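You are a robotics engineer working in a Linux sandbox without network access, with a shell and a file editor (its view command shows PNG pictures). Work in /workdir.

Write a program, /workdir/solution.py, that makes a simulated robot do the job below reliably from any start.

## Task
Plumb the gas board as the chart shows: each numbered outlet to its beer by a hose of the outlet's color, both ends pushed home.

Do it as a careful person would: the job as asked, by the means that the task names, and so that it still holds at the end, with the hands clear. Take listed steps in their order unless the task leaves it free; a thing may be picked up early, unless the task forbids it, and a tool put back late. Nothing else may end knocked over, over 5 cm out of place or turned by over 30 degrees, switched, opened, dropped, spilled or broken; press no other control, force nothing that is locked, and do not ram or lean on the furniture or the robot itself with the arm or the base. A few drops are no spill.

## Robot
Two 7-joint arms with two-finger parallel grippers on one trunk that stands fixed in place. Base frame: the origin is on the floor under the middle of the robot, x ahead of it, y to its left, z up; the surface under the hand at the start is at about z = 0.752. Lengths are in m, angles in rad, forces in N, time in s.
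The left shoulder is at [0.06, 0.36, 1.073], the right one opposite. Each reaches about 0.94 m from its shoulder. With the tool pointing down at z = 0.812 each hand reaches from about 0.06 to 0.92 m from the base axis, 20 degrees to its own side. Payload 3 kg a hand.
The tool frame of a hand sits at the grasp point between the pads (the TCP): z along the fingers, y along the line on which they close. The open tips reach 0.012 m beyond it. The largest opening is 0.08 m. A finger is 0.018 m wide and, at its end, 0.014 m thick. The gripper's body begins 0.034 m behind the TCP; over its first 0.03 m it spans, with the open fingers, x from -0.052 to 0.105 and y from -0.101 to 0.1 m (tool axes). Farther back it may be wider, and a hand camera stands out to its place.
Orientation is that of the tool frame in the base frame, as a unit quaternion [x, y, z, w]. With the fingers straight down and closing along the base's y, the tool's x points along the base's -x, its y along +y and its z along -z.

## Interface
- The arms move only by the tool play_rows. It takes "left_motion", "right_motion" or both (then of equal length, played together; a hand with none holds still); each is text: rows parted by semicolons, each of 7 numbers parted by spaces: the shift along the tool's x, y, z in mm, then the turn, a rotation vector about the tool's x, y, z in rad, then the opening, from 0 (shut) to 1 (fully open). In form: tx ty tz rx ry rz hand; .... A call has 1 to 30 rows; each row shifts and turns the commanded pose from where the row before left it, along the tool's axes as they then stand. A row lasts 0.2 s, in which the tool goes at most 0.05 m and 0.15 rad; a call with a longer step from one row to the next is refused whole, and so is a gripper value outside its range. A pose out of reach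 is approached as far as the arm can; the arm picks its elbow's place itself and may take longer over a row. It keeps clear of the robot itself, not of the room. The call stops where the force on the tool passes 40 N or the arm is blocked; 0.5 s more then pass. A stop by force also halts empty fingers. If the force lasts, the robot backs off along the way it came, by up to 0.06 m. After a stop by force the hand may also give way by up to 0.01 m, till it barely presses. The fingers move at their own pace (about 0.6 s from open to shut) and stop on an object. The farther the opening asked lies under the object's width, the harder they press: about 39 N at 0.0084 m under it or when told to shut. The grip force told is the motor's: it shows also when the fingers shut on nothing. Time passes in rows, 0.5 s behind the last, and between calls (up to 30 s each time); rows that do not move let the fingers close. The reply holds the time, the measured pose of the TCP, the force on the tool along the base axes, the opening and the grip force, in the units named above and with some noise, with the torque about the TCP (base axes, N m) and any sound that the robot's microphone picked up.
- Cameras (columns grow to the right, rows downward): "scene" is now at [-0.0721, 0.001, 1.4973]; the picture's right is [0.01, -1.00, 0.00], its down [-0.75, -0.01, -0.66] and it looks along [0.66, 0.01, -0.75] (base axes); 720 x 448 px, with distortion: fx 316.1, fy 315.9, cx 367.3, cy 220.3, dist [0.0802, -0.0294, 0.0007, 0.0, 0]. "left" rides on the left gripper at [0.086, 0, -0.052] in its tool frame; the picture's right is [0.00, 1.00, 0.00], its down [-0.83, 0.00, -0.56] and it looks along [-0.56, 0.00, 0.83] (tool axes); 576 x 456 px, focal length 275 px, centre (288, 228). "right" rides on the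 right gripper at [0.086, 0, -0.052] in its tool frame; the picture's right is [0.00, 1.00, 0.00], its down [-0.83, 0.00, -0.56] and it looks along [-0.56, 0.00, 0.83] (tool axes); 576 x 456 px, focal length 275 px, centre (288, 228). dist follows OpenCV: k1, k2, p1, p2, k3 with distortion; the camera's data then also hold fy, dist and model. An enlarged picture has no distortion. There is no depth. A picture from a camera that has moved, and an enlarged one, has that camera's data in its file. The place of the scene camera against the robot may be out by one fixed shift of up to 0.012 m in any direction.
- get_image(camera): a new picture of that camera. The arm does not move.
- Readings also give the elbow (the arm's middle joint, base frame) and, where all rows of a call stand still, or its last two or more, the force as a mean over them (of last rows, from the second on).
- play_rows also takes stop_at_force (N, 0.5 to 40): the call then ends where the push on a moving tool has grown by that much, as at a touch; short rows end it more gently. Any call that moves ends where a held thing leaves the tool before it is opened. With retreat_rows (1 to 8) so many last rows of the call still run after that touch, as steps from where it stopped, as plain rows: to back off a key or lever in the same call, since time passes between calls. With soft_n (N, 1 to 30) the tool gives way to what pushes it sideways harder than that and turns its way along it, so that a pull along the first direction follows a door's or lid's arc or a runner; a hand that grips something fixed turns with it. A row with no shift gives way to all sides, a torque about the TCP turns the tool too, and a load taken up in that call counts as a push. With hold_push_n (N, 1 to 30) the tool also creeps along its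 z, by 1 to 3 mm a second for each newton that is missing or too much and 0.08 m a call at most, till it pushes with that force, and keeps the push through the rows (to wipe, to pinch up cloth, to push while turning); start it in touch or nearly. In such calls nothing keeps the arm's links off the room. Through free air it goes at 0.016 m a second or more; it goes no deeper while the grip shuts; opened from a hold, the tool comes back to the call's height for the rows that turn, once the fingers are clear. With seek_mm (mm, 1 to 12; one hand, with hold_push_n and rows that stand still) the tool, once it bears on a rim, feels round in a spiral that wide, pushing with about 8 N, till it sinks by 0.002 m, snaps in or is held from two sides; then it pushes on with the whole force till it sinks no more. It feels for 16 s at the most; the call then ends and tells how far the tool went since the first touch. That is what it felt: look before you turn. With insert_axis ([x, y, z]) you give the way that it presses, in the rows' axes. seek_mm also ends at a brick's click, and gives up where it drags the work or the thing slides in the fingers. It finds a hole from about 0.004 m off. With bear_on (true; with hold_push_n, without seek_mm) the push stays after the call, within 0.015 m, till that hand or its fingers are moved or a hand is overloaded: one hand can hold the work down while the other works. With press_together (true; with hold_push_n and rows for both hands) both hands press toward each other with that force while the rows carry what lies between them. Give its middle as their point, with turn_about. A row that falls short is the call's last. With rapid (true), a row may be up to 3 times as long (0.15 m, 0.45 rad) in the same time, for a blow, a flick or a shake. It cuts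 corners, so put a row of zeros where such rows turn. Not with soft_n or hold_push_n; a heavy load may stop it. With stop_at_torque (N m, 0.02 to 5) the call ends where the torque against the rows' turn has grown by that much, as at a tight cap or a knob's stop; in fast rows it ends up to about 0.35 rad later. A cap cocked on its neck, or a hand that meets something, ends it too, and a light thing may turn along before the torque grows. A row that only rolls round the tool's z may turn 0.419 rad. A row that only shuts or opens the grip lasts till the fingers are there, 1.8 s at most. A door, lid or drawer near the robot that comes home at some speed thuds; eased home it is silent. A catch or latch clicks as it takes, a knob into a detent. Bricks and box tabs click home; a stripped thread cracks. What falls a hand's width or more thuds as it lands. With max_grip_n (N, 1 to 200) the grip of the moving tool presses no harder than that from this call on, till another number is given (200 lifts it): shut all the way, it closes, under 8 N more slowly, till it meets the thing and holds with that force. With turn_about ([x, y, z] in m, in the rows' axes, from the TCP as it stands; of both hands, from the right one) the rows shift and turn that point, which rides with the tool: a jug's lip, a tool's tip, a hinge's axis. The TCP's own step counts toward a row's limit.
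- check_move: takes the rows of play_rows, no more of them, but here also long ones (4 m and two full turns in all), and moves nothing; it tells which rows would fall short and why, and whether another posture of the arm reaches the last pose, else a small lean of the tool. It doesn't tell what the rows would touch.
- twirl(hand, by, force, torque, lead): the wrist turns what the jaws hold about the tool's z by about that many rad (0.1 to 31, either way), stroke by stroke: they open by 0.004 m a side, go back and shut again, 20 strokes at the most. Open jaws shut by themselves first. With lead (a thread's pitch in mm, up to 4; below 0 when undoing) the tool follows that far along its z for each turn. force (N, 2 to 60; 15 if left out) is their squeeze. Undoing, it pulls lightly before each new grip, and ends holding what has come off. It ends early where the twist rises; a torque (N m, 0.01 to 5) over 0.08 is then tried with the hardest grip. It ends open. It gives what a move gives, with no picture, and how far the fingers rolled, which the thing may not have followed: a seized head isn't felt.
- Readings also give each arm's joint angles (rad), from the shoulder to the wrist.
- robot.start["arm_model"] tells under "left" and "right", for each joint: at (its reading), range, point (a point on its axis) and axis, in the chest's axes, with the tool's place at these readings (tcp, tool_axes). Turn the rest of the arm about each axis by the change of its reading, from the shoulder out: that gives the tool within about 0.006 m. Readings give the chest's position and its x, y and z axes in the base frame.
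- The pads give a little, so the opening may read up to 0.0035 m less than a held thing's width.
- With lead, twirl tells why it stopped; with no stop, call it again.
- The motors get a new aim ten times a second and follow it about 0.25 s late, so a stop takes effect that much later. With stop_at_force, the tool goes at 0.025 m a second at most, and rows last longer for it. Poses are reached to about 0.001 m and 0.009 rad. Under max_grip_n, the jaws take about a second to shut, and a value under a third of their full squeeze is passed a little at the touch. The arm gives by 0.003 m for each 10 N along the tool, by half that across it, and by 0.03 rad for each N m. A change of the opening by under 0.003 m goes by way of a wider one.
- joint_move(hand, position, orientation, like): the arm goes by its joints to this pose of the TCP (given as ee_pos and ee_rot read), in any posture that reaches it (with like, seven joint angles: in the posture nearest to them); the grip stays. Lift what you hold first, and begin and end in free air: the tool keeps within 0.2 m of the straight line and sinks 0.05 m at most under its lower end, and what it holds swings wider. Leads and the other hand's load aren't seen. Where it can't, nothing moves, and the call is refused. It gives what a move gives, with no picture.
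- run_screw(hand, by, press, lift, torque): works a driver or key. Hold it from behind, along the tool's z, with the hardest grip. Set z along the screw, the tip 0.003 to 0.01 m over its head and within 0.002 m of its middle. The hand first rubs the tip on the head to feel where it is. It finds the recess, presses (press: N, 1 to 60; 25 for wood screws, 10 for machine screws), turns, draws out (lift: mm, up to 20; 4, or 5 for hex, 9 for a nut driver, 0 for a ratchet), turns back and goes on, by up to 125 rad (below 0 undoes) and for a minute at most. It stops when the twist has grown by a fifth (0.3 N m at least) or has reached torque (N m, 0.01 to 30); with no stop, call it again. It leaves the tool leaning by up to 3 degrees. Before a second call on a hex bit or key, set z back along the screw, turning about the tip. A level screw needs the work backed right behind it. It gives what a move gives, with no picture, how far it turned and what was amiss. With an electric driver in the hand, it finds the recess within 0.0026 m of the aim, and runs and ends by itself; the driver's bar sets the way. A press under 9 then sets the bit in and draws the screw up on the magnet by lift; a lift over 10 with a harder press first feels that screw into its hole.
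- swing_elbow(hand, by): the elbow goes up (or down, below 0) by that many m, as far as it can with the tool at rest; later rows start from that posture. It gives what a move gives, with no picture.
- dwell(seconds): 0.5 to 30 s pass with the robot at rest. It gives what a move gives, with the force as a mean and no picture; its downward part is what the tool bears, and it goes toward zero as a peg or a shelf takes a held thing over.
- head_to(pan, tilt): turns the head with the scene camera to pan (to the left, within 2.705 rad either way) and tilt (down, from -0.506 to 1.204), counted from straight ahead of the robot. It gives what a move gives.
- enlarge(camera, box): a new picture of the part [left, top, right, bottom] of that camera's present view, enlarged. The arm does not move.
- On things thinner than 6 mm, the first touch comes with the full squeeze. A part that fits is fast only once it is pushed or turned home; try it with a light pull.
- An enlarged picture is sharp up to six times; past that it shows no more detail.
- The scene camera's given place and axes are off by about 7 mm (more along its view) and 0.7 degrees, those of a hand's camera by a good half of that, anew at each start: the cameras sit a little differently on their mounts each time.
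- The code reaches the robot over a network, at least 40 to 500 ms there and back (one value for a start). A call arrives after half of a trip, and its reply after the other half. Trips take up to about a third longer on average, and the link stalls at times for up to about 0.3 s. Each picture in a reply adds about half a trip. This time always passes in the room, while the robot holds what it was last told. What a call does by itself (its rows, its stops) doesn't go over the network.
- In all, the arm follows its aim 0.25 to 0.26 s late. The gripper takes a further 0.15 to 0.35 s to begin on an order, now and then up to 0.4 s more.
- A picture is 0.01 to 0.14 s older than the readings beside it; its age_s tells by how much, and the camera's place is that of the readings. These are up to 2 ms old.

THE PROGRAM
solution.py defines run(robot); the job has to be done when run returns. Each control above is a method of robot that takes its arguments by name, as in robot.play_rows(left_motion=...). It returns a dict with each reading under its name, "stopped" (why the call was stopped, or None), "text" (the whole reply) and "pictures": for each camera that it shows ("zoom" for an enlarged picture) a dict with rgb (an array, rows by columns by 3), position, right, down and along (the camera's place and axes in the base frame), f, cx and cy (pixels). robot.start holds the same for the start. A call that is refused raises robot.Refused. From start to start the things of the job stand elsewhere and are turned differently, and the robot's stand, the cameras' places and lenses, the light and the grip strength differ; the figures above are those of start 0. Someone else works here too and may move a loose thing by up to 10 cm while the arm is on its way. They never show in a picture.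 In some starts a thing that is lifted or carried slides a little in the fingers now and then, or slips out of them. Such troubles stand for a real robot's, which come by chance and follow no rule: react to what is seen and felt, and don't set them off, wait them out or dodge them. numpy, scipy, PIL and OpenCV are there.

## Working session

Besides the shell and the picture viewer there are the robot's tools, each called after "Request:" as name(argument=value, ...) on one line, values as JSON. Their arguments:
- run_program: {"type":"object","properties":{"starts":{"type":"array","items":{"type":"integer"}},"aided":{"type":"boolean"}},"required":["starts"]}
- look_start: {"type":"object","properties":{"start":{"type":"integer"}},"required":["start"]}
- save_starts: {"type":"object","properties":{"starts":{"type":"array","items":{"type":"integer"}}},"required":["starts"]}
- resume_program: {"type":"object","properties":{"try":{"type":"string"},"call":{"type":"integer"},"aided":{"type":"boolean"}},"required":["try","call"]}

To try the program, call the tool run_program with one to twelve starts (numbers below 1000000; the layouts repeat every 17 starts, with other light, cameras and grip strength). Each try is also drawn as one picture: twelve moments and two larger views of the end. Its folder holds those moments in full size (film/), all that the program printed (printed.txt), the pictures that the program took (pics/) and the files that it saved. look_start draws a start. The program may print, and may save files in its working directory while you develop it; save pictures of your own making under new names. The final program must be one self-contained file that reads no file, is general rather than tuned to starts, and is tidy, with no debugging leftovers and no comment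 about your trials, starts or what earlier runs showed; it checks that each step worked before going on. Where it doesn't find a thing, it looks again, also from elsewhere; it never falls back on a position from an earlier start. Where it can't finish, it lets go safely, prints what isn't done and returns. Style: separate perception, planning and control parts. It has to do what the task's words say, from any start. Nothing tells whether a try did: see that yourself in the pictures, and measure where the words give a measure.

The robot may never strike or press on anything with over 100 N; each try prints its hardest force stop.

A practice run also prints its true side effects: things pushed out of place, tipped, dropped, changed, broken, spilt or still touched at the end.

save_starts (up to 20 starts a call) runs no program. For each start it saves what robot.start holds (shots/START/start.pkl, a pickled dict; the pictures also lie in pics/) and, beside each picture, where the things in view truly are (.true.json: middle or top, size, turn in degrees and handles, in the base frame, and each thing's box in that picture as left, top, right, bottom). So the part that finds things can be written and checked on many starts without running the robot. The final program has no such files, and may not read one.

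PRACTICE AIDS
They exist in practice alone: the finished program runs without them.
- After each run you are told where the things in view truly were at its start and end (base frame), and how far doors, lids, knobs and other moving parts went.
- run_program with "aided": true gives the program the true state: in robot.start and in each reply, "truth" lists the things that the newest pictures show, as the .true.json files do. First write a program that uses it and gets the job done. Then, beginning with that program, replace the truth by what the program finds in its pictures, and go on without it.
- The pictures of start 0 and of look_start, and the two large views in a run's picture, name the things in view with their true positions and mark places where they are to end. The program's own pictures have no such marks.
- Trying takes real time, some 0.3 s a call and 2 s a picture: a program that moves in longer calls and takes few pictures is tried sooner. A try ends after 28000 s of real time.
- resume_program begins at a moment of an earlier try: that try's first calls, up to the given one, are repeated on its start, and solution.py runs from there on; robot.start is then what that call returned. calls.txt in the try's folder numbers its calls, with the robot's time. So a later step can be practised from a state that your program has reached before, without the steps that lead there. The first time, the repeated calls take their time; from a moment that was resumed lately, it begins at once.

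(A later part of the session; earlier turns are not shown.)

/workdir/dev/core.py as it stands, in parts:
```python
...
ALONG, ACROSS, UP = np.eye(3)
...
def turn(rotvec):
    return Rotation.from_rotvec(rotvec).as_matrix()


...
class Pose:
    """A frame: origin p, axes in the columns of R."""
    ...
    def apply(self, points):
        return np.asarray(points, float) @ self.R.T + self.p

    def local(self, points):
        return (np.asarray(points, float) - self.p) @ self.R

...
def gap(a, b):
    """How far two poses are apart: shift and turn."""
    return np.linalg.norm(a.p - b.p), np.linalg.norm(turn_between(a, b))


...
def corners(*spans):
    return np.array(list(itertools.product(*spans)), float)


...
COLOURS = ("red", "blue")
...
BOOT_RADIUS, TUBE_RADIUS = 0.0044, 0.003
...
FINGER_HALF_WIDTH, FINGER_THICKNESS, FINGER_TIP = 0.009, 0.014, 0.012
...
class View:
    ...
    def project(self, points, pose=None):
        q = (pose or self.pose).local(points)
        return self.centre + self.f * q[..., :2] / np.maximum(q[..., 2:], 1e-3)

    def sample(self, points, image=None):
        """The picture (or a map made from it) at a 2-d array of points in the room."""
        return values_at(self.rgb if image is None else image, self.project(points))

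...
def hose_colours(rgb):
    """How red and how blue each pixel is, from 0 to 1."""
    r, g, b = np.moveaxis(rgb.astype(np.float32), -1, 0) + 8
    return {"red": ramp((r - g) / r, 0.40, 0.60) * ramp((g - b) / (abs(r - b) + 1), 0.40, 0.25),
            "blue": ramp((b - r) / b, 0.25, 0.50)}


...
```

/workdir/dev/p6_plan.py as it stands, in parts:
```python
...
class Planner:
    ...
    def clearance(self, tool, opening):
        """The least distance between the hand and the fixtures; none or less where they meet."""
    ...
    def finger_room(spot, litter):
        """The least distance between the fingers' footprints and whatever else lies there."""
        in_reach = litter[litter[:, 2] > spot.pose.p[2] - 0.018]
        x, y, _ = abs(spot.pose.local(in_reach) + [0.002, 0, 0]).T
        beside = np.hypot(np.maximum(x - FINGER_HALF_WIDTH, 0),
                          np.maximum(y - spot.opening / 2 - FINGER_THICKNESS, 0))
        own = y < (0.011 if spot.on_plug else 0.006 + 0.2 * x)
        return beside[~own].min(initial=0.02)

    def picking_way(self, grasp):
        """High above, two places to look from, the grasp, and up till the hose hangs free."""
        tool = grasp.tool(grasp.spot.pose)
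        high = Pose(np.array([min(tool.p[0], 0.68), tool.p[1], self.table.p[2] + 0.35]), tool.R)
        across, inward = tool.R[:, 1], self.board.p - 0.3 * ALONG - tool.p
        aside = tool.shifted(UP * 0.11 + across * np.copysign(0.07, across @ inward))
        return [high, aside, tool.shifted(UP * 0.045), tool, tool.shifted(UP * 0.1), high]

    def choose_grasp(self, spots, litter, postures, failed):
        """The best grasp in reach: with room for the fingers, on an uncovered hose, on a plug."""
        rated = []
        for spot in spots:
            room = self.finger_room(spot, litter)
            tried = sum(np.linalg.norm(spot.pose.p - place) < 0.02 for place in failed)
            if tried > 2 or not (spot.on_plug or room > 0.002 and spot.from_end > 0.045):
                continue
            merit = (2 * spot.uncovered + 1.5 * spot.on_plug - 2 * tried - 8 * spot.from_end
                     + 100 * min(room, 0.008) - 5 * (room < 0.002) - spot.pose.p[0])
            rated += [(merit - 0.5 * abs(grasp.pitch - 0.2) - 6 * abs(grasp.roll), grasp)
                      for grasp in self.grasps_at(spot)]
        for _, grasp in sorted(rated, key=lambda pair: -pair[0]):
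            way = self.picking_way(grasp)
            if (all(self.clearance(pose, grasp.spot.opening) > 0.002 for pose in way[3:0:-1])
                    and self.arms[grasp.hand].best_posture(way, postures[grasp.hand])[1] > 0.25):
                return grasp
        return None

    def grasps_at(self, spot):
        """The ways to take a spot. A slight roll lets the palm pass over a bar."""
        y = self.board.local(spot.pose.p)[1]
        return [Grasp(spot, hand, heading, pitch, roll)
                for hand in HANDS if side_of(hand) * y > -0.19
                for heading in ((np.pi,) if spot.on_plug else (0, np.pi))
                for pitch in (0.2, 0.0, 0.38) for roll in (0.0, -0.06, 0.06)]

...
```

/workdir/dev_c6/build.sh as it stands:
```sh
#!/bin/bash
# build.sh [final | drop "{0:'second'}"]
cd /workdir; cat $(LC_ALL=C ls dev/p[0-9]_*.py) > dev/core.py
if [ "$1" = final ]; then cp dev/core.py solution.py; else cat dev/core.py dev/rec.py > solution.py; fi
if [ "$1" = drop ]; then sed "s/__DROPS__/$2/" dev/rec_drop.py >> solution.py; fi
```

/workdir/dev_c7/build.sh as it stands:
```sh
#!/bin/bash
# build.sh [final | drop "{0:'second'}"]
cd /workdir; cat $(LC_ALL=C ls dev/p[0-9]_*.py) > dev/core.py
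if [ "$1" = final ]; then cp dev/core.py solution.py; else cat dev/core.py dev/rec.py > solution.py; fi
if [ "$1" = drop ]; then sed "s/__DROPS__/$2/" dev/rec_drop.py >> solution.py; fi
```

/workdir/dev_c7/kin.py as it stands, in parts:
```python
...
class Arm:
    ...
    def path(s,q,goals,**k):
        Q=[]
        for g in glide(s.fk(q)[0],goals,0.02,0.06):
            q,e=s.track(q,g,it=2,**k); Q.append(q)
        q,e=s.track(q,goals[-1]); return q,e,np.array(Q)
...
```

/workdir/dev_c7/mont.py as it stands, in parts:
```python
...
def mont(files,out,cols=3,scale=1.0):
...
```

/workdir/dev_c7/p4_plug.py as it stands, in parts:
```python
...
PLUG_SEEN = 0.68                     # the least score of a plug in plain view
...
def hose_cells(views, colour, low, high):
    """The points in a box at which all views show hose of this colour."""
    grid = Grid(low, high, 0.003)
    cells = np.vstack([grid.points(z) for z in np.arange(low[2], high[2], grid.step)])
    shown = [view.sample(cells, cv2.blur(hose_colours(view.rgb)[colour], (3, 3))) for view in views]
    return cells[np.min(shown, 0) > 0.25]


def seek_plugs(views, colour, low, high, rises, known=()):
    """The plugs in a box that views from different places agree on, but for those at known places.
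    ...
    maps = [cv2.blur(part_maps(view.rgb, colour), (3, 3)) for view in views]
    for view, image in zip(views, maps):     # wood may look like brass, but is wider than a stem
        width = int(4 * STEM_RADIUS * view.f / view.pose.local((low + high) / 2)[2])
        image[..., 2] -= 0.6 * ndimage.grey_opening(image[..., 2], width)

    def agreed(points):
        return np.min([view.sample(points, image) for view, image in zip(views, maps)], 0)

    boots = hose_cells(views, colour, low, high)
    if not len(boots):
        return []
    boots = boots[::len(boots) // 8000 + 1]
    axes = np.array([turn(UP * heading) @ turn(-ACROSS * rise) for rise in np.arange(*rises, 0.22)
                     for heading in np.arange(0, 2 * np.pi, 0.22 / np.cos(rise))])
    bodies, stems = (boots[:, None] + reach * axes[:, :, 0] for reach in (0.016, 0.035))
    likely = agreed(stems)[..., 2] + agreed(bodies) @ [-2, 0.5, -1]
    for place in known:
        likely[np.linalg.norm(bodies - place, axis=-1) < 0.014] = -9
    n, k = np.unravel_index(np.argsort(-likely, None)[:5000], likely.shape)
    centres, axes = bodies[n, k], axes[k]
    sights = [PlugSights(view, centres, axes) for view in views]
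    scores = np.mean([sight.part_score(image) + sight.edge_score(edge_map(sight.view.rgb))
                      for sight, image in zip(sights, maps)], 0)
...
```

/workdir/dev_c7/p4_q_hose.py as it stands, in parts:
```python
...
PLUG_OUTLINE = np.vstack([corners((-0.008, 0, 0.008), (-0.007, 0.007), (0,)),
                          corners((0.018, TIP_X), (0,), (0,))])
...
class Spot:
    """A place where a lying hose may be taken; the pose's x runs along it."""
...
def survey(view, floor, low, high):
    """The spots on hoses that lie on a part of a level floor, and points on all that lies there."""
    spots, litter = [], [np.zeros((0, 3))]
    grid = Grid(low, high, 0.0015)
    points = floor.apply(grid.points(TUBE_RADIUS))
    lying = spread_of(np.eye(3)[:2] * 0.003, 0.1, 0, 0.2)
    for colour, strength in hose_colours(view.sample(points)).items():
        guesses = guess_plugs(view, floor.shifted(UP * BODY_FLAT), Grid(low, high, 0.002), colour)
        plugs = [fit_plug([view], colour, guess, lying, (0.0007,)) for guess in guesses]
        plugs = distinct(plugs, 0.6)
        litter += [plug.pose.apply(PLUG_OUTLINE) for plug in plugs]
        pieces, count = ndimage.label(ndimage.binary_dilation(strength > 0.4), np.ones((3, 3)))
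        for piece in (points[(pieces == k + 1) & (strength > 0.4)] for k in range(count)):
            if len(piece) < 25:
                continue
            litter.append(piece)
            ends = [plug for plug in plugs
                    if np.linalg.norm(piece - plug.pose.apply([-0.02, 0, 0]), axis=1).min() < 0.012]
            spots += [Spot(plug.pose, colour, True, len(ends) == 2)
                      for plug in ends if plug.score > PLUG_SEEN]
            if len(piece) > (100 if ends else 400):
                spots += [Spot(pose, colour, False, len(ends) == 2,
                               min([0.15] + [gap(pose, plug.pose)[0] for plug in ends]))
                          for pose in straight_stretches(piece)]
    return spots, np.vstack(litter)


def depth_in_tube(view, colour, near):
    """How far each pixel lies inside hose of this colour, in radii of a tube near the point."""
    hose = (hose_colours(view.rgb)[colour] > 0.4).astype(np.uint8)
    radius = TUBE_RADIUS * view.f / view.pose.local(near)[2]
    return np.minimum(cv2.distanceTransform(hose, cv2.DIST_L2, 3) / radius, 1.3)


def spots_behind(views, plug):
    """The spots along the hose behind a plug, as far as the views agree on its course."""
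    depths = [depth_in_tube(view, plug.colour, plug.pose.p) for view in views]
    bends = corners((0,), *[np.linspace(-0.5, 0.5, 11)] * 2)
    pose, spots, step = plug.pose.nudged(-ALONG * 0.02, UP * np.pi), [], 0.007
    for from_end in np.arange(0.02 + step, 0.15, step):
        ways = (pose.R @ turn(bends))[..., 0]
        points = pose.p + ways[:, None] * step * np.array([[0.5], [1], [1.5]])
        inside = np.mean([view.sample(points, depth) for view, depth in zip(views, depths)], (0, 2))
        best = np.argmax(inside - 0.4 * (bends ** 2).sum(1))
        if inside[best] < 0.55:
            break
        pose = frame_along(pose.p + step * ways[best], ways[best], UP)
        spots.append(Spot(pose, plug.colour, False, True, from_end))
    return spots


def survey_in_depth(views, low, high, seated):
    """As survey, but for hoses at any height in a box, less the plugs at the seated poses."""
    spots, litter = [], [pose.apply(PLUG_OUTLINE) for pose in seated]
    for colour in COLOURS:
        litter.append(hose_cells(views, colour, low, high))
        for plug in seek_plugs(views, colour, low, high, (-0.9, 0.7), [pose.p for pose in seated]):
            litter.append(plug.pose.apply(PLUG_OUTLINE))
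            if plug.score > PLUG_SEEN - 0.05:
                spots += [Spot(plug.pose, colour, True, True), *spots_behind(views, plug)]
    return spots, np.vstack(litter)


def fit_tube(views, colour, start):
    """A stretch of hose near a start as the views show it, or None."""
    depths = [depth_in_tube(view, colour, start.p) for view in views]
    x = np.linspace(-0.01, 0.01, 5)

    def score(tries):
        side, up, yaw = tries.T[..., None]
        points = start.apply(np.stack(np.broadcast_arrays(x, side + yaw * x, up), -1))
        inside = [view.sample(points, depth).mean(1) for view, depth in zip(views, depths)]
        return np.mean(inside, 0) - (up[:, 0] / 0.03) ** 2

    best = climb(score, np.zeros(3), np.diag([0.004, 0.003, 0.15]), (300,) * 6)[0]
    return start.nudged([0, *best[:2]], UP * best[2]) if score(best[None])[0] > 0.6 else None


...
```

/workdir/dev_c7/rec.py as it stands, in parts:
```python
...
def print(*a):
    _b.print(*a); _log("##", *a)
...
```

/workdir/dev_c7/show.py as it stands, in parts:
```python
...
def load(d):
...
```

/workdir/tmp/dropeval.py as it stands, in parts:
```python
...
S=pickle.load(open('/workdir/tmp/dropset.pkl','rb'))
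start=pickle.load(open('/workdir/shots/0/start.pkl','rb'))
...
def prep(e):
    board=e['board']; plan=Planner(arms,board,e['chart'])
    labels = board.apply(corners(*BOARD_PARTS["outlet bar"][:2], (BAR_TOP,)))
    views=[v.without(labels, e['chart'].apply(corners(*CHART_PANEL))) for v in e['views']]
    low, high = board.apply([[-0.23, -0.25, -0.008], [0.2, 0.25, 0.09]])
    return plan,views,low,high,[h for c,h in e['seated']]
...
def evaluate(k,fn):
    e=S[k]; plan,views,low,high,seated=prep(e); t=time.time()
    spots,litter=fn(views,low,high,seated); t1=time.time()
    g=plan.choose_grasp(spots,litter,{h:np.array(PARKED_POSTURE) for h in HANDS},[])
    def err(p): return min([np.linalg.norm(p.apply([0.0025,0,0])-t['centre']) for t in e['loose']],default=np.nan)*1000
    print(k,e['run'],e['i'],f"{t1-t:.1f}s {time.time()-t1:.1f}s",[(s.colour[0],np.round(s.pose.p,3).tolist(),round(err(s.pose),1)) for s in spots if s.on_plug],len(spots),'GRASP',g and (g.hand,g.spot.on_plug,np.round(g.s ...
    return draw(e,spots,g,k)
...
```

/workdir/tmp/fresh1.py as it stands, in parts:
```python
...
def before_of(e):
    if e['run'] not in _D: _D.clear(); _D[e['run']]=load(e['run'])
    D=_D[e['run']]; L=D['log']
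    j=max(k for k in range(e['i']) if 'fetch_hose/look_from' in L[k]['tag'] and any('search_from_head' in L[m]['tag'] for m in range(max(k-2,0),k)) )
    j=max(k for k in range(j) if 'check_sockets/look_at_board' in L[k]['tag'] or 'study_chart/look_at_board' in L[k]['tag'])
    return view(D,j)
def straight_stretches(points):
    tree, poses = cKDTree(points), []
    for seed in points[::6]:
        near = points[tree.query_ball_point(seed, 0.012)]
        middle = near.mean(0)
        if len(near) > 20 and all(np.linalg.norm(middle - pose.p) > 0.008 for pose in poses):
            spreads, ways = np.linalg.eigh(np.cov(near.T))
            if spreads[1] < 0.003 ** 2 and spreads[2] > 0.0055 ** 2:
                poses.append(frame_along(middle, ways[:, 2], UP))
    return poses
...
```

View /workdir/tmp/m.png

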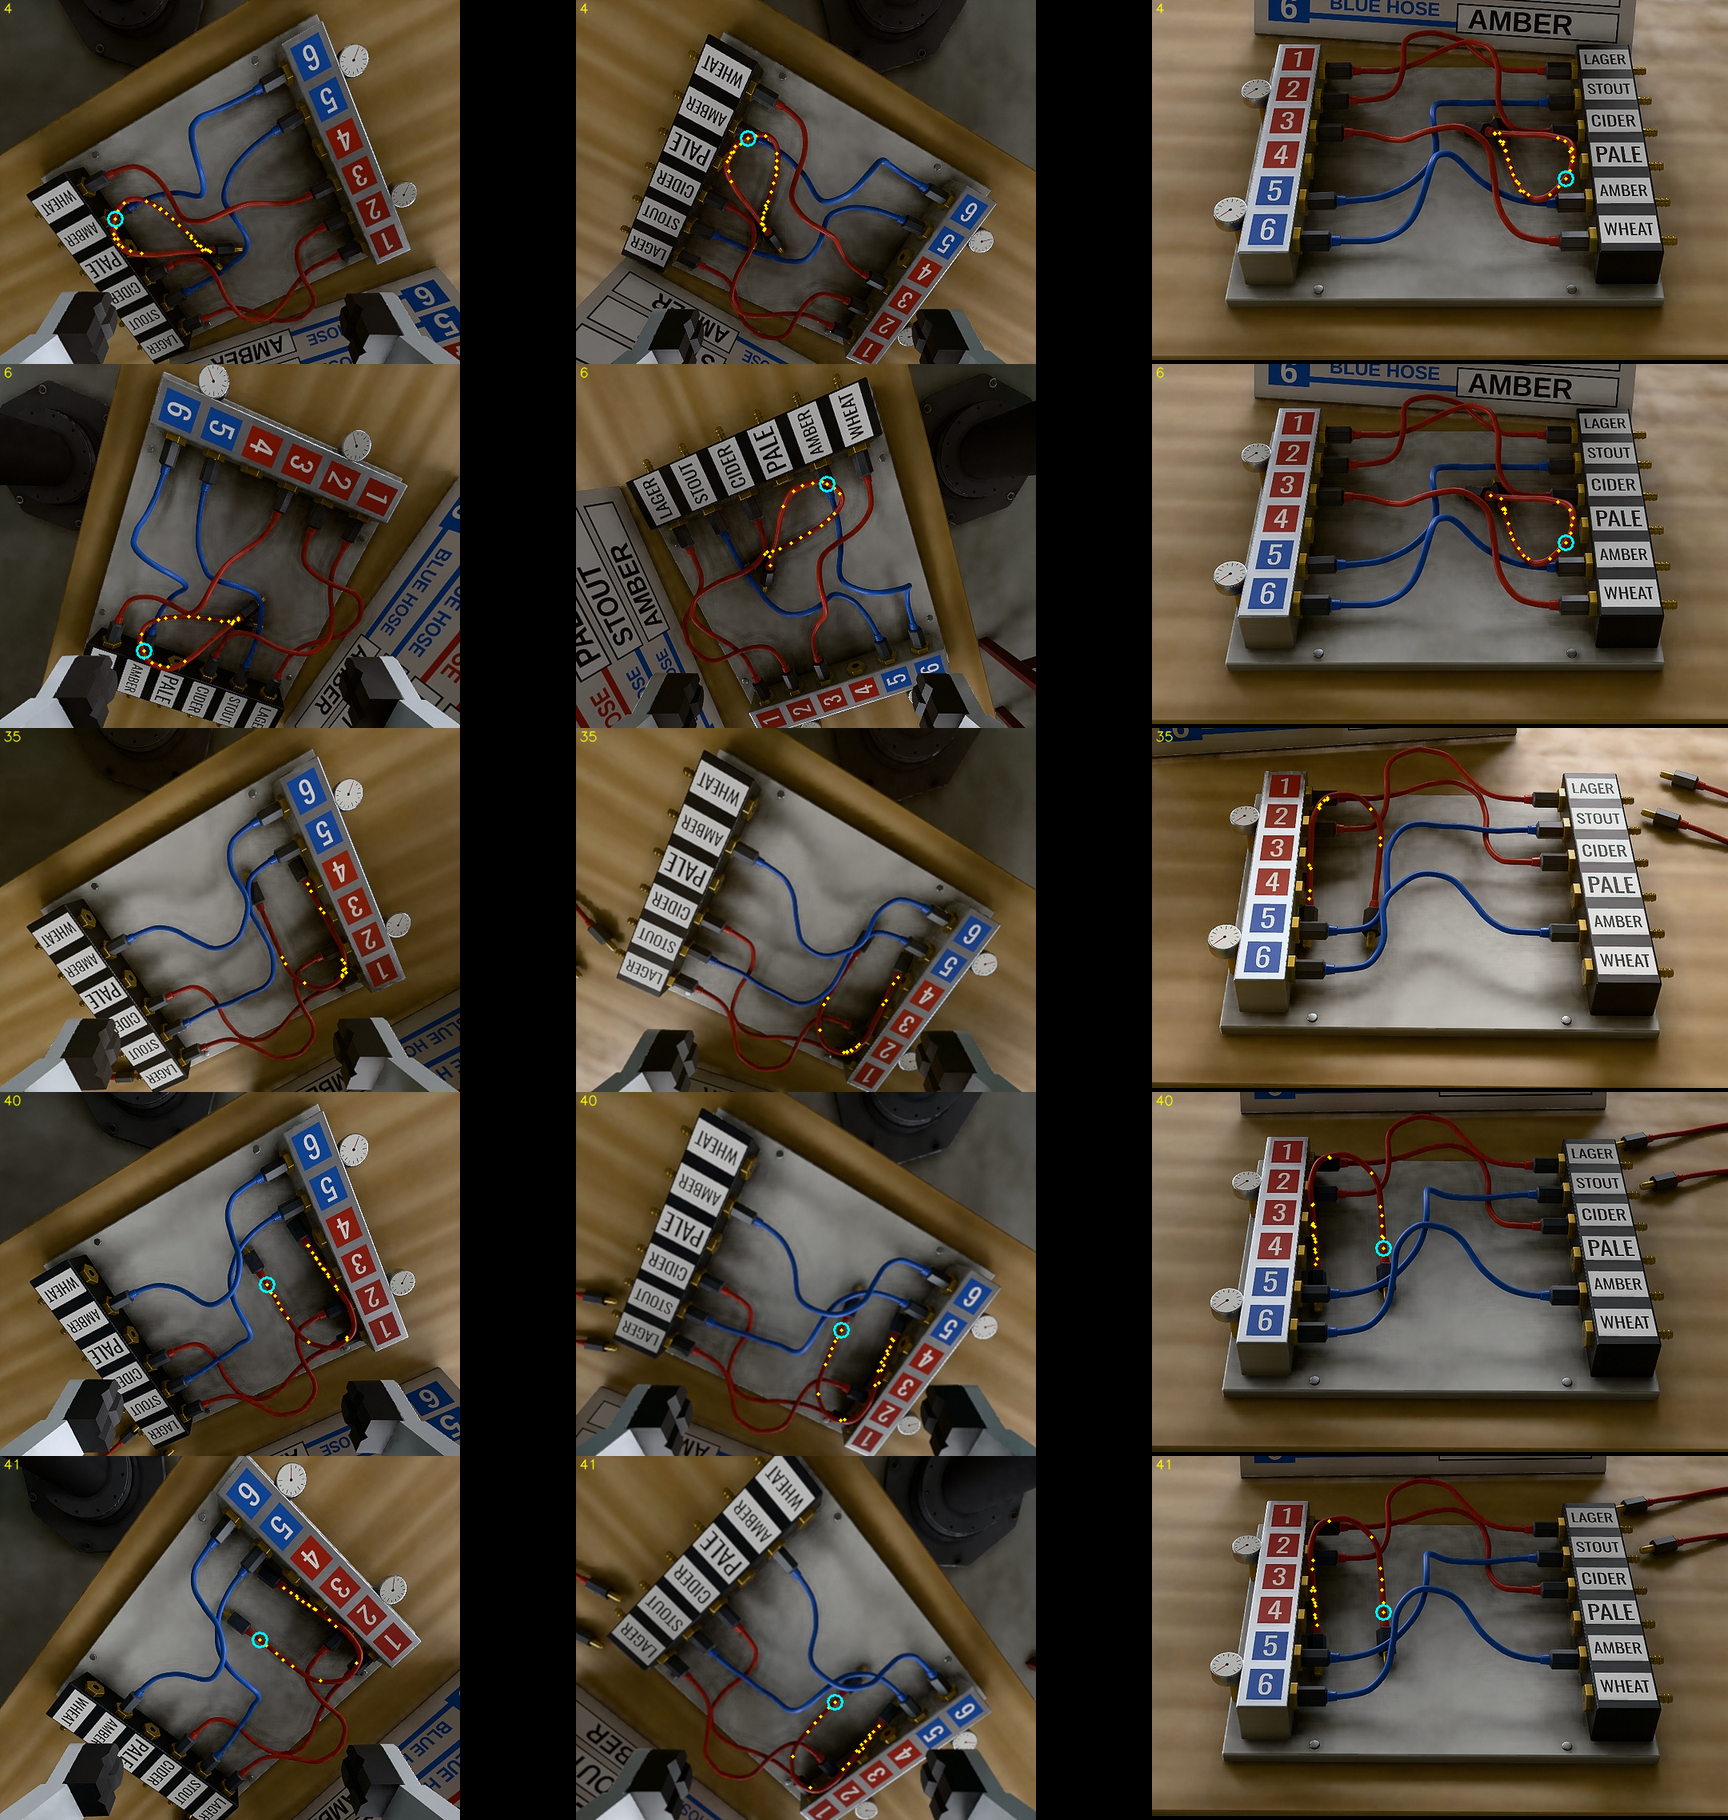

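```bash
cd /workdir; python3 - <<'E'
def edit(p,pairs):
    s=open(p).read()
    for a,b in pairs:
        assert s.count(a)==1,(p,s.count(a),a)
        s=s.replace(a,b)
    open(p,'w').write(s)
edit('dev/p4_plug.py',[
('''    """The points in a box at which all views show hose of this colour."""
''','''    """The points in a box at which all views show hose of this colour; 8000 at the most."""
'''),
('''    return cells[np.min(shown, 0) > 0.25]
''','''    cells = cells[np.min(shown, 0) > 0.25]
    return cells[::len(cells) // 8000 + 1]


def all_round(rises):
    """Frames' axes whose x points every way, within this range of angles above the level."""
    return np.array([turn(UP * heading) @ turn(-ACROSS * rise) for rise in np.arange(*rises, 0.22)
                     for heading in np.arange(0, 2 * np.pi, 0.22 / np.cos(rise))])
'''),
('''    boots = hose_cells(views, colour, low, high)
    if not len(boots):
        return []
    boots = boots[::len(boots) // 8000 + 1]
    axes = np.array([turn(UP * heading) @ turn(-ACROSS * rise) for rise in np.arange(*rises, 0.22)
                     for heading in np.arange(0, 2 * np.pi, 0.22 / np.cos(rise))])
''','''    boots, axes = hose_cells(views, colour, low, high), all_round(rises)
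    if not len(boots):
        return []
''')])
edit('dev/p4_q_hose.py',[
('''def depth_in_tube(view, colour, near):
    """How far each pixel lies inside hose of this colour, in radii of a tube near the point."""
    hose = (hose_colours(view.rgb)[colour] > 0.4).astype(np.uint8)
    radius = TUBE_RADIUS * view.f / view.pose.local(near)[2]
    return np.minimum(cv2.distanceTransform(hose, cv2.DIST_L2, 3) / radius, 1.3)
''','''def tube_gauge(views, colour, near):
    """A function that tells, view by view, how deep points seem to lie in hose of this colour:
    0 outside it, and 1 in the middle of a tube that is as far off as the given point."""
    depths = []
    for view in views:
        hose = (hose_colours(view.rgb)[colour] > 0.4).astype(np.uint8)
        radius = TUBE_RADIUS * view.f / view.pose.local(near)[2]
        depths.append(np.minimum(cv2.distanceTransform(hose, cv2.DIST_L2, 3) / radius, 1.3))
    return lambda points: np.array([view.sample(points, each) for view, each in zip(views, depths)])
'''),
('''    depths = [depth_in_tube(view, plug.colour, plug.pose.p) for view in views]
''','''    gauge = tube_gauge(views, plug.colour, plug.pose.p)
'''),
('''        points = pose.p + ways[:, None] * step * np.array([[0.5], [1], [1.5]])
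        inside = np.mean([view.sample(points, depth) for view, depth in zip(views, depths)], (0, 2))
''','''        inside = gauge(pose.p + ways[:, None] * step * np.array([[0.5], [1], [1.5]])).mean((0, 2))
'''),
('''def survey_in_depth(views, low, high, seated):
    """As survey, but for hoses at any height in a box, less the plugs at the seated poses."""
    spots, litter = [], [pose.apply(PLUG_OUTLINE) for pose in seated]
    for colour in COLOURS:
        litter.append(hose_cells(views, colour, low, high))
        for plug in seek_plugs(views, colour, low, high, (-0.9, 0.7), [pose.p for pose in seated]):
            litter.append(plug.pose.apply(PLUG_OUTLINE))
            if plug.score > PLUG_SEEN - 0.05:
                spots += [Spot(plug.pose, colour, True, True), *spots_behind(views, plug)]
    return spots, np.vstack(litter)
''','''def new_stretches(views, earlier, colour, cells):
    """Poses along the hose that runs through these cells where an earlier view shows none."""
    gauge, old = (tube_gauge(each, colour, cells.mean(0)) for each in (views, [earlier]))
    new = old(cells[:, None] + 0.005 * corners(*[(-1, 0, 1)] * 3)).max((0, 2)) == 0
    axes, poses = all_round((0, 0.7)), []
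    scores = new[:, None] * np.mean([gauge(cells[:, None] + x * axes[:, :, 0]).min(0)
                                     for x in np.linspace(-0.014, 0.014, 7)], 0)
    while scores.max() > 0.5:
        n, k = np.unravel_index(scores.argmax(), scores.shape)
        poses.append(Pose(cells[n], axes[k]))
        scores[np.linalg.norm(cells - cells[n], axis=1) < 0.009] = 0
    return poses


def survey_in_depth(views, earlier, low, high, seated):
    """As survey, but at any height in a box, for the hoses that aren't plugged in. These are known
    by a plug that isn't at one of the seated poses, or by not being there in an earlier view."""
    spots, litter = [], [pose.apply(PLUG_OUTLINE) for pose in seated]
    for colour in COLOURS:
        cells = hose_cells(views, colour, low, high)
        if not len(cells):
            continue
        litter.append(cells[tube_gauge(views, colour, cells.mean(0))(cells[None]).min(0)[0] > 0.3])
        plugs = seek_plugs(views, colour, low, high, (-0.9, 0.7), [pose.p for pose in seated])
        for plug in plugs:
            litter.append(plug.pose.apply(PLUG_OUTLINE))
            if plug.score > PLUG_SEEN - 0.05:
                spots += [Spot(plug.pose, colour, True, True), *spots_behind(views, plug)]
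        spots += [Spot(pose, colour, False, False, reach_to_end(pose, plugs))
                  for pose in new_stretches(views, earlier, colour, cells)]
    return spots, np.vstack(litter)
'''),
('''                spots += [Spot(pose, colour, False, len(ends) == 2,
                               min([0.15] + [gap(pose, plug.pose)[0] for plug in ends]))
''','''                spots += [Spot(pose, colour, False, len(ends) == 2, reach_to_end(pose, ends))
'''),
('''def straight_stretches(points):
''','''def reach_to_end(pose, plugs):
    """About how far a place on a hose is from its nearer end; half its length if none is seen."""
    return min([0.15] + [gap(pose, plug.pose)[0] for plug in plugs])


def straight_stretches(points):
'''),
('''    depths = [depth_in_tube(view, colour, start.p) for view in views]
    x = np.linspace(-0.01, 0.01, 5)
''','''    gauge, x = tube_gauge(views, colour, start.p), np.linspace(-0.01, 0.01, 5)
'''),
('''        inside = [view.sample(points, depth).mean(1) for view, depth in zip(views, depths)]
        return np.mean(inside, 0) - (up[:, 0] / 0.03) ** 2
''','''        return gauge(points).mean((0, 2)) - (up[:, 0] / 0.03) ** 2
''')])
E
bash dev/build.sh; python3 tmp/lint.py
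cat > tmp/fresh3.py <<'E'
import sys; sys.path.insert(0,'/workdir/tmp')
from fresh1 import *
ims=[]
for k in map(int,sys.argv[1].split(',')):
    before=before_of(S[k]); before.rgb=np.array(before.rgb)
    lo,hi=S[k]['board'].apply([[-0.23, -0.22, -0.008], [0.2, 0.22, 0.09]])
    def fn(views,low,high,seated):
        sp,li=survey_in_depth(views,before,lo,hi,seated)
        def inpic(s):
            p=before.project(s.pose.p); return s.uncovered or (p>8).all() and (p<np.array(before.rgb.shape[1::-1])-8).all()
        sp=[s for s in sp if inpic(s)]
        print('   new:',Counter(s.colour for s in sp if not s.uncovered))
        return sp,li
    ims+=evaluate(k,fn)
mont(ims,sys.argv[2],3,0.8)
E
python3 tmp/fresh3.py 4,5,6,19,35,40,41,20,21,2,9 tmp/m.png > tmp/o1.txt &
python3 tmp/fresh3.py 1,8,11,13,16,25,28,31,33,45,46,47,48 tmp/m2.png; wait; cat tmp/o1.txt
```

```text
unused globals ['run']
unused methods []
unused attrs set()
   new: Counter({'blue': 49})
1 014_start49 60 11.3s 0.2s [('b', [0.593, 0.091, 0.76], np.float64(1.0)), ('b', [0.568, 0.011, 0.764], np.float64(1.1))] 87 GRASP ('left', True, array([0.568, 0.011, 0.764]), 0.0, np.float64(0.0077))
   new: Counter({'blue': 17})
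8 014_start54 65 10.1s 0.2s [('b', [0.558, -0.026, 0.766], np.float64(0.9)), ('b', [0.543, 0.022, 0.767], np.float64(0.3))] 43 GRASP ('left', True, array([ 0.558, -0.026,  0.766]), 0.0, np.float64(0.0129))
   new: Counter({'red': 12, 'blue': 1})
11 014_start54 123 12.3s 0.2s [('r', [0.571, -0.042, 0.785], np.float64(1.3))] 32 GRASP ('left', False, array([ 0.518, -0.031,  0.778]), np.float64(0.055), np.float64(0.0083))
   new: Counter({'red': 26})
13 014_start55 60 10.6s 0.2s [('r', [0.569, -0.062, 0.763], np.float64(1.0)), ('r', [0.575, -0.02, 0.762], np.float64(0.4))] 64 GRASP ('left', True, array([ 0.569, -0.062,  0.763]), 0.0, np.float64(0.0049))
   new: Counter({'blue': 50})
16 014_start55 123 12.5s 0.2s [('b', [0.575, 0.03, 0.784], np.float64(1.3))] 69 GRASP ('left', False, array([0.644, 0.089, 0.801]), np.float64(0.092), np.float64(0.0085))
   new: Counter({'red': 12})
25 020_start71 111 10.4s 0.3s [('r', [0.556, 0.002, 0.768], np.float64(0.7)), ('r', [0.572, -0.019, 0.768], np.float64(1.1)), ('r', [0.551, -0.192, 0.782], np.float64(177.1))] 53 GRASP ('right', True, array([ 0.551, -0.192,  0.782]), 0.0, np.float64(0.02))
   new: Counter({'red': 16})
28 020_start74 113 11.4s 0.2s [('r', [0.489, -0.02, 0.752], np.float64(0.8)), ('r', [0.484, -0.071, 0.75], np.float64(1.1))] 54 GRASP ('left', True, array([ 0.484, -0.071,  0.75 ]), 0.0, np.float64(0.013))
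   new: Counter({'red': 15})
31 020_start77 112 10.0s 0.7s [('r', [0.576, -0.019, 0.786], np.float64(1.2))] 18 GRASP ('left', True, array([ 0.576, -0.019,  0.786]), 0.0, np.float64(0.0))
   new: Counter({'red': 31})
33 020_start77 137 10.5s 0.3s [('r', [0.68, -0.044, 0.774], np.float64(0.8)), ('r', [0.722, -0.047, 0.767], np.float64(2.0))] 69 GRASP ('right', True, array([ 0.68 , -0.044,  0.774]), 0.0, np.float64(0.0))
   new: Counter({'red': 20})
45 021_start83 44 8.5s 0.1s [('r', [0.588, -0.009, 0.761], np.float64(0.8)), ('r', [0.633, 0.015, 0.764], np.float64(1.0))] 58 GRASP ('left', True, array([ 0.588, -0.009,  0.761]), 0.0, np.float64(0.0098))
   new: Counter({'red': 16})
46 021_start83 104 12.1s 0.2s [('r', [0.577, -0.032, 0.784], np.float64(2.4)), ('r', [0.576, -0.065, 0.766], np.float64(0.6))] 49 GRASP ('left', True, array([ 0.577, -0.032,  0.784]), 0.0, np.float64(0.0))
   new: Counter({'red': 25})
47 021_start87 44 7.1s 0.1s [('r', [0.597, -0.03, 0.761], np.float64(0.8)), ('r', [0.669, 0.049, 0.763], np.float64(0.6))] 56 GRASP ('left', True, array([ 0.597, -0.03 ,  0.761]), 0.0, np.float64(0.02))
   new: Counter({'red': 31})
48 021_start87 103 8.9s 0.1s [('r', [0.583, -0.025, 0.764], np.float64(1.3)), ('r', [0.666, 0.047, 0.763], np.float64(1.9))] 61 GRASP ('left', False, array([0.529, 0.077, 0.807]), np.float64(0.125), np.float64(0.0087))
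   new: Counter({'red': 40})
4 014_start49 118 15.3s 0.2s [] 40 GRASP ('left', False, array([ 0.542, -0.083,  0.81 ]), 0.15, np.float64(0.0086))
   new: Counter({'red': 32})
5 014_start49 121 12.7s 0.2s [] 32 GRASP ('left', False, array([ 0.545, -0.086,  0.813]), 0.15, np.float64(0.0166))
   new: Counter({'red': 26})
6 014_start49 126 11.7s 0.2s [] 26 GRASP ('left', False, array([ 0.551, -0.089,  0.816]), 0.15, np.float64(0.02))
   new: Counter({'red': 24})
19 020_start68 108 11.3s 0.7s [('r', [0.582, 0.018, 0.792], np.float64(2.1))] 25 GRASP ('left', True, array([0.582, 0.018, 0.792]), 0.0, np.float64(0.0))
   new: Counter({'red': 36})
35 021_start68 107 11.5s 1.1s [] 36 GRASP None
   new: Counter({'red': 36})
40 021_start80 103 14.1s 0.2s [] 36 GRASP ('left', False, array([0.612, 0.022, 0.771]), 0.15, np.float64(0.0152))
   new: Counter({'red': 33})
41 021_start80 106 11.6s 0.2s [] 33 GRASP ('left', False, array([0.609, 0.022, 0.771]), 0.15, np.float64(0.015))
   new: Counter()
20 020_start68 135 10.0s 0.0s [] 0 GRASP None
   new: Counter()
21 020_start68 138 11.8s 0.0s [] 0 GRASP None
   new: Counter()
2 014_start49 79 9.1s 0.0s [] 0 GRASP None
   new: Counter()
9 014_start54 84 8.3s 0.0s [] 0 GRASP None
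```

```bash
cd /workdir; grep -n -A22 "picture 111 scene" runs/020_start71/log.txt | sed -E 's/q\[[^]]*\]//g; s/ +/ /g; s/array//g; s/make_lines\///' | cut -c1-240; python3 tmp/fresh3.py 25,35 tmp/m.png; python3 -c "
import pickle,sys; sys.path.insert(0,'dev'); from core import *
S=pickle.load(open('tmp/dropset.pkl','rb')); print(S[25]['board'].p)"
```

```text
622: 495 take_up_work/fetch_hose/find_grasp/search_board/look_closely/look picture 111 scene
623- seek_plugs 7.2s ('red', [(0.79, ([0.556, 0.002, 0.768]), ([-0.53, -0.69, -0.5 ])), (0.77, ([ 0.572, -0.018, 0.768]), ([-0.8 , -0.39, -0.45]))])
624- seek_plugs 4.9s ('blue', [])
625- 496 [1016.4] take_up_work/fetch_hose/set_out/move | l [0.622 0.004 1.091] F[-0.7 -0.1 0.2] op 17.7 80.3 
626- 497 [1018.9] take_up_work/fetch_hose/look_from/move | l [0.592 0.07 0.918] F[ 0.3 0.4 -0.8] op 17.7 80.3 
627- 498 take_up_work/fetch_hose/look_from/look picture 112 left
628- 499 [1021.5] take_up_work/fetch_hose/look_from/move | l [0.621 0.006 0.853] F[-1. -0.3 0.4] op 17.7 80.3 
629- 500 take_up_work/fetch_hose/look_from/look picture 113 left
630- refit_spot 0.0s (False, (([-0.0009, 0.0003, 0.0019]), ([0.8518, 0.388 , 0.3521]), 'err [-54. -25.7 19.8] tilt 111/90'))
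631- 501 [1023.1] take_up_work/fetch_hose/settle/move | l [0.621 0.006 0.833] F[-0.7 0.3 0.7] op 17.7 80.3 
632- 502 [1025.8] take_up_work/fetch_hose | l [0.621 0.006 0.814] F[-0.9 -0.2 -0.2] op 17.7 80.3 
633- 503 [1027.9] take_up_work/fetch_hose | l [0.621 0.006 0.811] F[-1.1 -0.4 -0.6] op 17.7 80.3 
634- 504 [1029.4] take_up_work/fetch_hose/set_grip/hold_still | l [0.62 0.006 0.811] F[ 0.1 -0. 0.1] op 4.7 80.3 
635- 505 [1033.1] take_up_work/fetch_hose/move | l [0.621 0.007 1.09 ] F[ 0.1 0.1 -0.2] op 4.7 80.3 
636- 506 [1034.4] feel_holds/wait op 4.7 80.3 
637- 507 [1037.1] take_free_plug/hold_up_for/set_out/move | l [0.552 0.059 1.181] F[ 0.4 -0.3 -0.4] op 4.7 80.3 
638- 508 [1041.0] take_free_plug/hold_up_for/set_out/swing | r [ 0.601 -0.2 1.057] F[0.8 0.4 0.5] op 4.7 80.3 
639- 509 [1047.9] take_free_plug/hold_up_for/wait op 4.7 80.3 
640- 510 [1050.5] take_free_plug/look_from/move | r [ 0.556 -0.1 0.997] F[ 0. -0.1 0.3] op 4.7 59.9 
641- 511 take_free_plug/look_from/look picture 114 right
642- 512 [1053.1] take_free_plug/look_from/move | r [ 0.644 -0.1 0.997] F[-0.2 0.3 0.3] op 4.7 59.9 
643- 513 take_free_plug/look_from/look picture 115 right
644- seek_plugs 4.1s ('red', [(0.84, ([0.578, 0.065, 1.009]), ([-0.43, 0.05, -0.9 ]))])
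   new: Counter({'red': 12})
25 020_start71 111 10.9s 0.2s [('r', [0.556, 0.002, 0.768], np.float64(0.7)), ('r', [0.572, -0.019, 0.768], np.float64(1.1)), ('r', [0.551, -0.192, 0.782], np.float64(177.1))] 53 GRASP ('right', True, array([ 0.551, -0.192,  0.782]), 0.0, np.float64(0.02))
   new: Counter({'red': 36})
35 021_start68 107 10.2s 0.7s [] 36 GRASP None
[ 0.66032141 -0.08062115  0.75179276]
```

View /workdir/tmp/m.png

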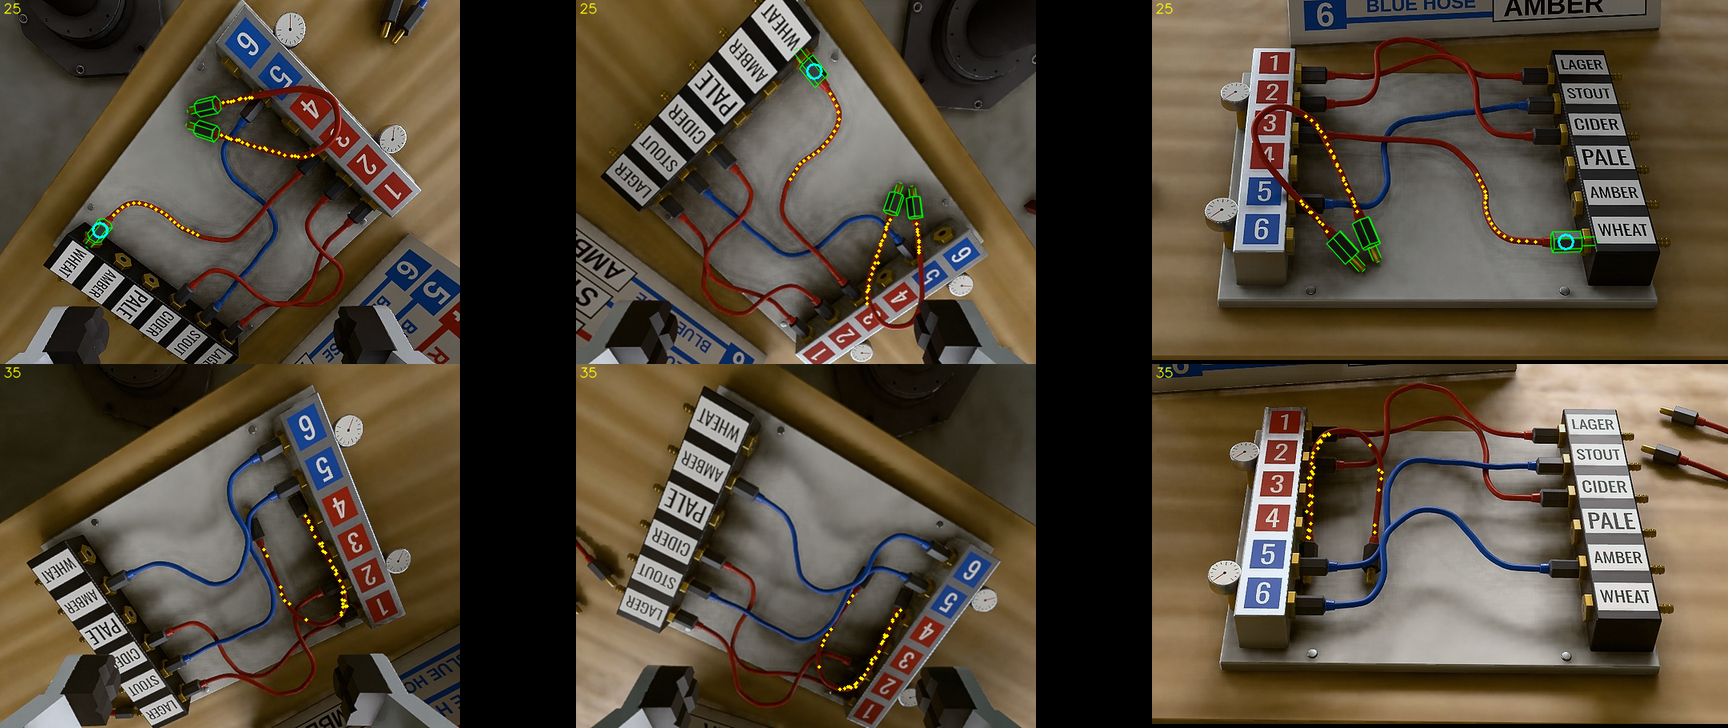

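```bash
cd /workdir; cat > tmp/ed.py <<'E'
def edit(p,pairs):
    s=open(p).read()
    for a,b in pairs:
        assert s.count(a)==1,(p,s.count(a),a)
        s=s.replace(a,b)
    open(p,'w').write(s)
E
python3 - <<'E'
import sys; sys.path.insert(0,'tmp')
from ed import edit
edit('dev/p6_plan.py',[
('''        """The least distance between the fingers' footprints and whatever else lies there."""
''','''        """How far whatever else lies there is from the fingers' footprints; below 0 inside them."""
'''),
('''        beside = np.hypot(np.maximum(x - FINGER_HALF_WIDTH, 0),
                          np.maximum(y - spot.opening / 2 - FINGER_THICKNESS, 0))
''','''        beside = np.maximum(x - FINGER_HALF_WIDTH, y - spot.opening / 2 - FINGER_THICKNESS)
'''),
('''room > 0.002 and spot.from_end''','''room > -0.007 and spot.from_end''')])
E
bash dev/build.sh; cat >> tmp/fresh3.py <<'E'
E
cat > tmp/fresh4.py <<'E'
import sys; sys.path.insert(0,'/workdir/tmp')
from fresh1 import *
for k in map(int,sys.argv[1].split(',')):
    e=S[k]; before=before_of(e); plan,views,low,high,seated=prep(e)
    lo,hi=e['board'].apply([[-0.23, -0.22, -0.008], [0.2, 0.22, 0.09]])
    sp,li=survey_in_depth(views,before,lo,hi,seated)
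    for s in sp:
        gs=plan.grasps_at(s)
        cl=max(min(plan.clearance(p,s.opening) for p in plan.picking_way(g)[3:0:-1]) for g in gs)
        print(k,s.on_plug,np.round(e['board'].local(s.pose.p),3),np.round(s.pose.R[:,0],2),round(plan.finger_room(s,li)*1000,1),round(cl*1000,1))
E
python3 tmp/fresh4.py 35;  python3 tmp/fresh3.py 35,19,31,33,46 tmp/m.png
```

```text
35 False [0.042 0.123 0.034] [0.98 0.   0.22] 8.5 0.0
35 False [0.051 0.123 0.034] [0.98 0.   0.22] -0.3 0.0
35 False [0.024 0.123 0.028] [0.9  0.   0.43] 20.0 0.0
35 False [0.015 0.123 0.025] [0.9  0.   0.43] 20.0 0.0
35 False [0.033 0.123 0.034] [1. 0. 0.] 17.0 0.0
35 False [0.06  0.123 0.037] [-0.98 -0.01  0.22] -7.9 0.0
35 False [0.096 0.108 0.043] [-0.74  0.28  0.61] -8.8 0.0
35 False [0.084 0.117 0.043] [-0.77 -0.16  0.61] -8.9 0.0
35 False [0.087 0.066 0.037] [0.67 0.6  0.43] -6.0 36.3
35 False [0.096 0.117 0.034] [-0.79  0.06  0.61] -8.8 0.0
35 False [-0.009  0.12   0.025] [0.9  0.   0.43] 20.0 0.0
35 False [0.087 0.111 0.049] [-0.79  0.06  0.61] -8.9 0.3
35 False [0.039 0.12  0.043] [ 0.78 -0.12  0.61] -8.1 0.0
35 False [0.009 0.12  0.034] [0.79 0.   0.61] 20.0 0.0
35 False [0.069 0.123 0.037] [1. 0. 0.] -7.8 0.0
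35 False [0.    0.12  0.028] [0.9  0.   0.43] 20.0 0.0
35 False [0.048 0.12  0.043] [0.98 0.   0.22] 0.7 0.0
35 False [0.069 0.117 0.049] [ 0.82 -0.39  0.43] -8.4 3.2
35 False [0.078 0.114 0.049] [ 0.94 -0.34  0.  ] -8.0 4.1
35 False [0.105 0.108 0.034] [-0.74  0.28  0.61] -8.8 0.0
35 False [-0.009  0.123  0.016] [0.98 0.   0.22] 20.0 0.0
35 False [0.018 0.12  0.034] [0.9  0.   0.43] 20.0 0.0
35 False [-0.018  0.12   0.025] [-0.77 -0.16  0.61] 2.2 0.0
35 False [0.102 0.12  0.025] [-0.79  0.06  0.61] -8.8 0.0
35 False [0.078 0.123 0.034] [-0.9  -0.02  0.43] -8.6 0.0
35 False [0.054 0.054 0.031] [1. 0. 0.] -8.0 30.3
35 False [-0.012  0.06   0.016] [-0.98 -0.01  0.22] -8.8 16.0
35 False [-0.018  0.123  0.016] [-0.77 -0.16  0.61] -6.7 0.0
35 False [0.045 0.054 0.031] [1. 0. 0.] -8.0 30.3
35 False [0.063 0.057 0.025] [-0.99 -0.16  0.  ] -9.0 24.3
35 False [0.078 0.111 0.058] [-0.79  0.06  0.61] -8.9 9.3
35 False [-0.027  0.119  0.025] [-0.77 -0.16  0.61] 9.1 0.0
35 False [0.051 0.126 0.025] [ 0.78 -0.12  0.61] -8.8 0.0
35 False [0.015 0.126 0.016] [-0.7  -0.36  0.61] -8.9 0.0
35 False [-0.003  0.06   0.016] [1. 0. 0.] -8.0 15.3
35 False [0.039 0.057 0.022] [ 0.96 -0.19  0.22] -8.9 21.7
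   new: Counter({'red': 36})
35 021_start68 107 13.9s 1.6s [] 36 GRASP ('left', False, array([0.697, 0.035, 0.789]), 0.15, np.float64(-0.006))
   new: Counter({'red': 24})
19 020_start68 108 11.5s 1.0s [('r', [0.582, 0.018, 0.792], np.float64(2.1))] 25 GRASP ('left', True, array([0.582, 0.018, 0.792]), 0.0, np.float64(-0.0037))
   new: Counter({'red': 15})
31 020_start77 112 10.3s 0.6s [('r', [0.576, -0.019, 0.786], np.float64(1.2))] 18 GRASP ('left', True, array([ 0.576, -0.019,  0.786]), 0.0, np.float64(-0.0086))
   new: Counter({'red': 31})
33 020_start77 137 11.8s 0.2s [('r', [0.68, -0.044, 0.774], np.float64(0.8)), ('r', [0.722, -0.047, 0.767], np.float64(2.0))] 69 GRASP ('right', True, array([ 0.722, -0.047,  0.767]), 0.0, np.float64(-0.0033))
   new: Counter({'red': 16})
46 021_start83 104 10.2s 0.2s [('r', [0.577, -0.032, 0.784], np.float64(2.4)), ('r', [0.576, -0.065, 0.766], np.float64(0.6))] 49 GRASP ('left', True, array([ 0.577, -0.032,  0.784]), 0.0, np.float64(-0.008))
```

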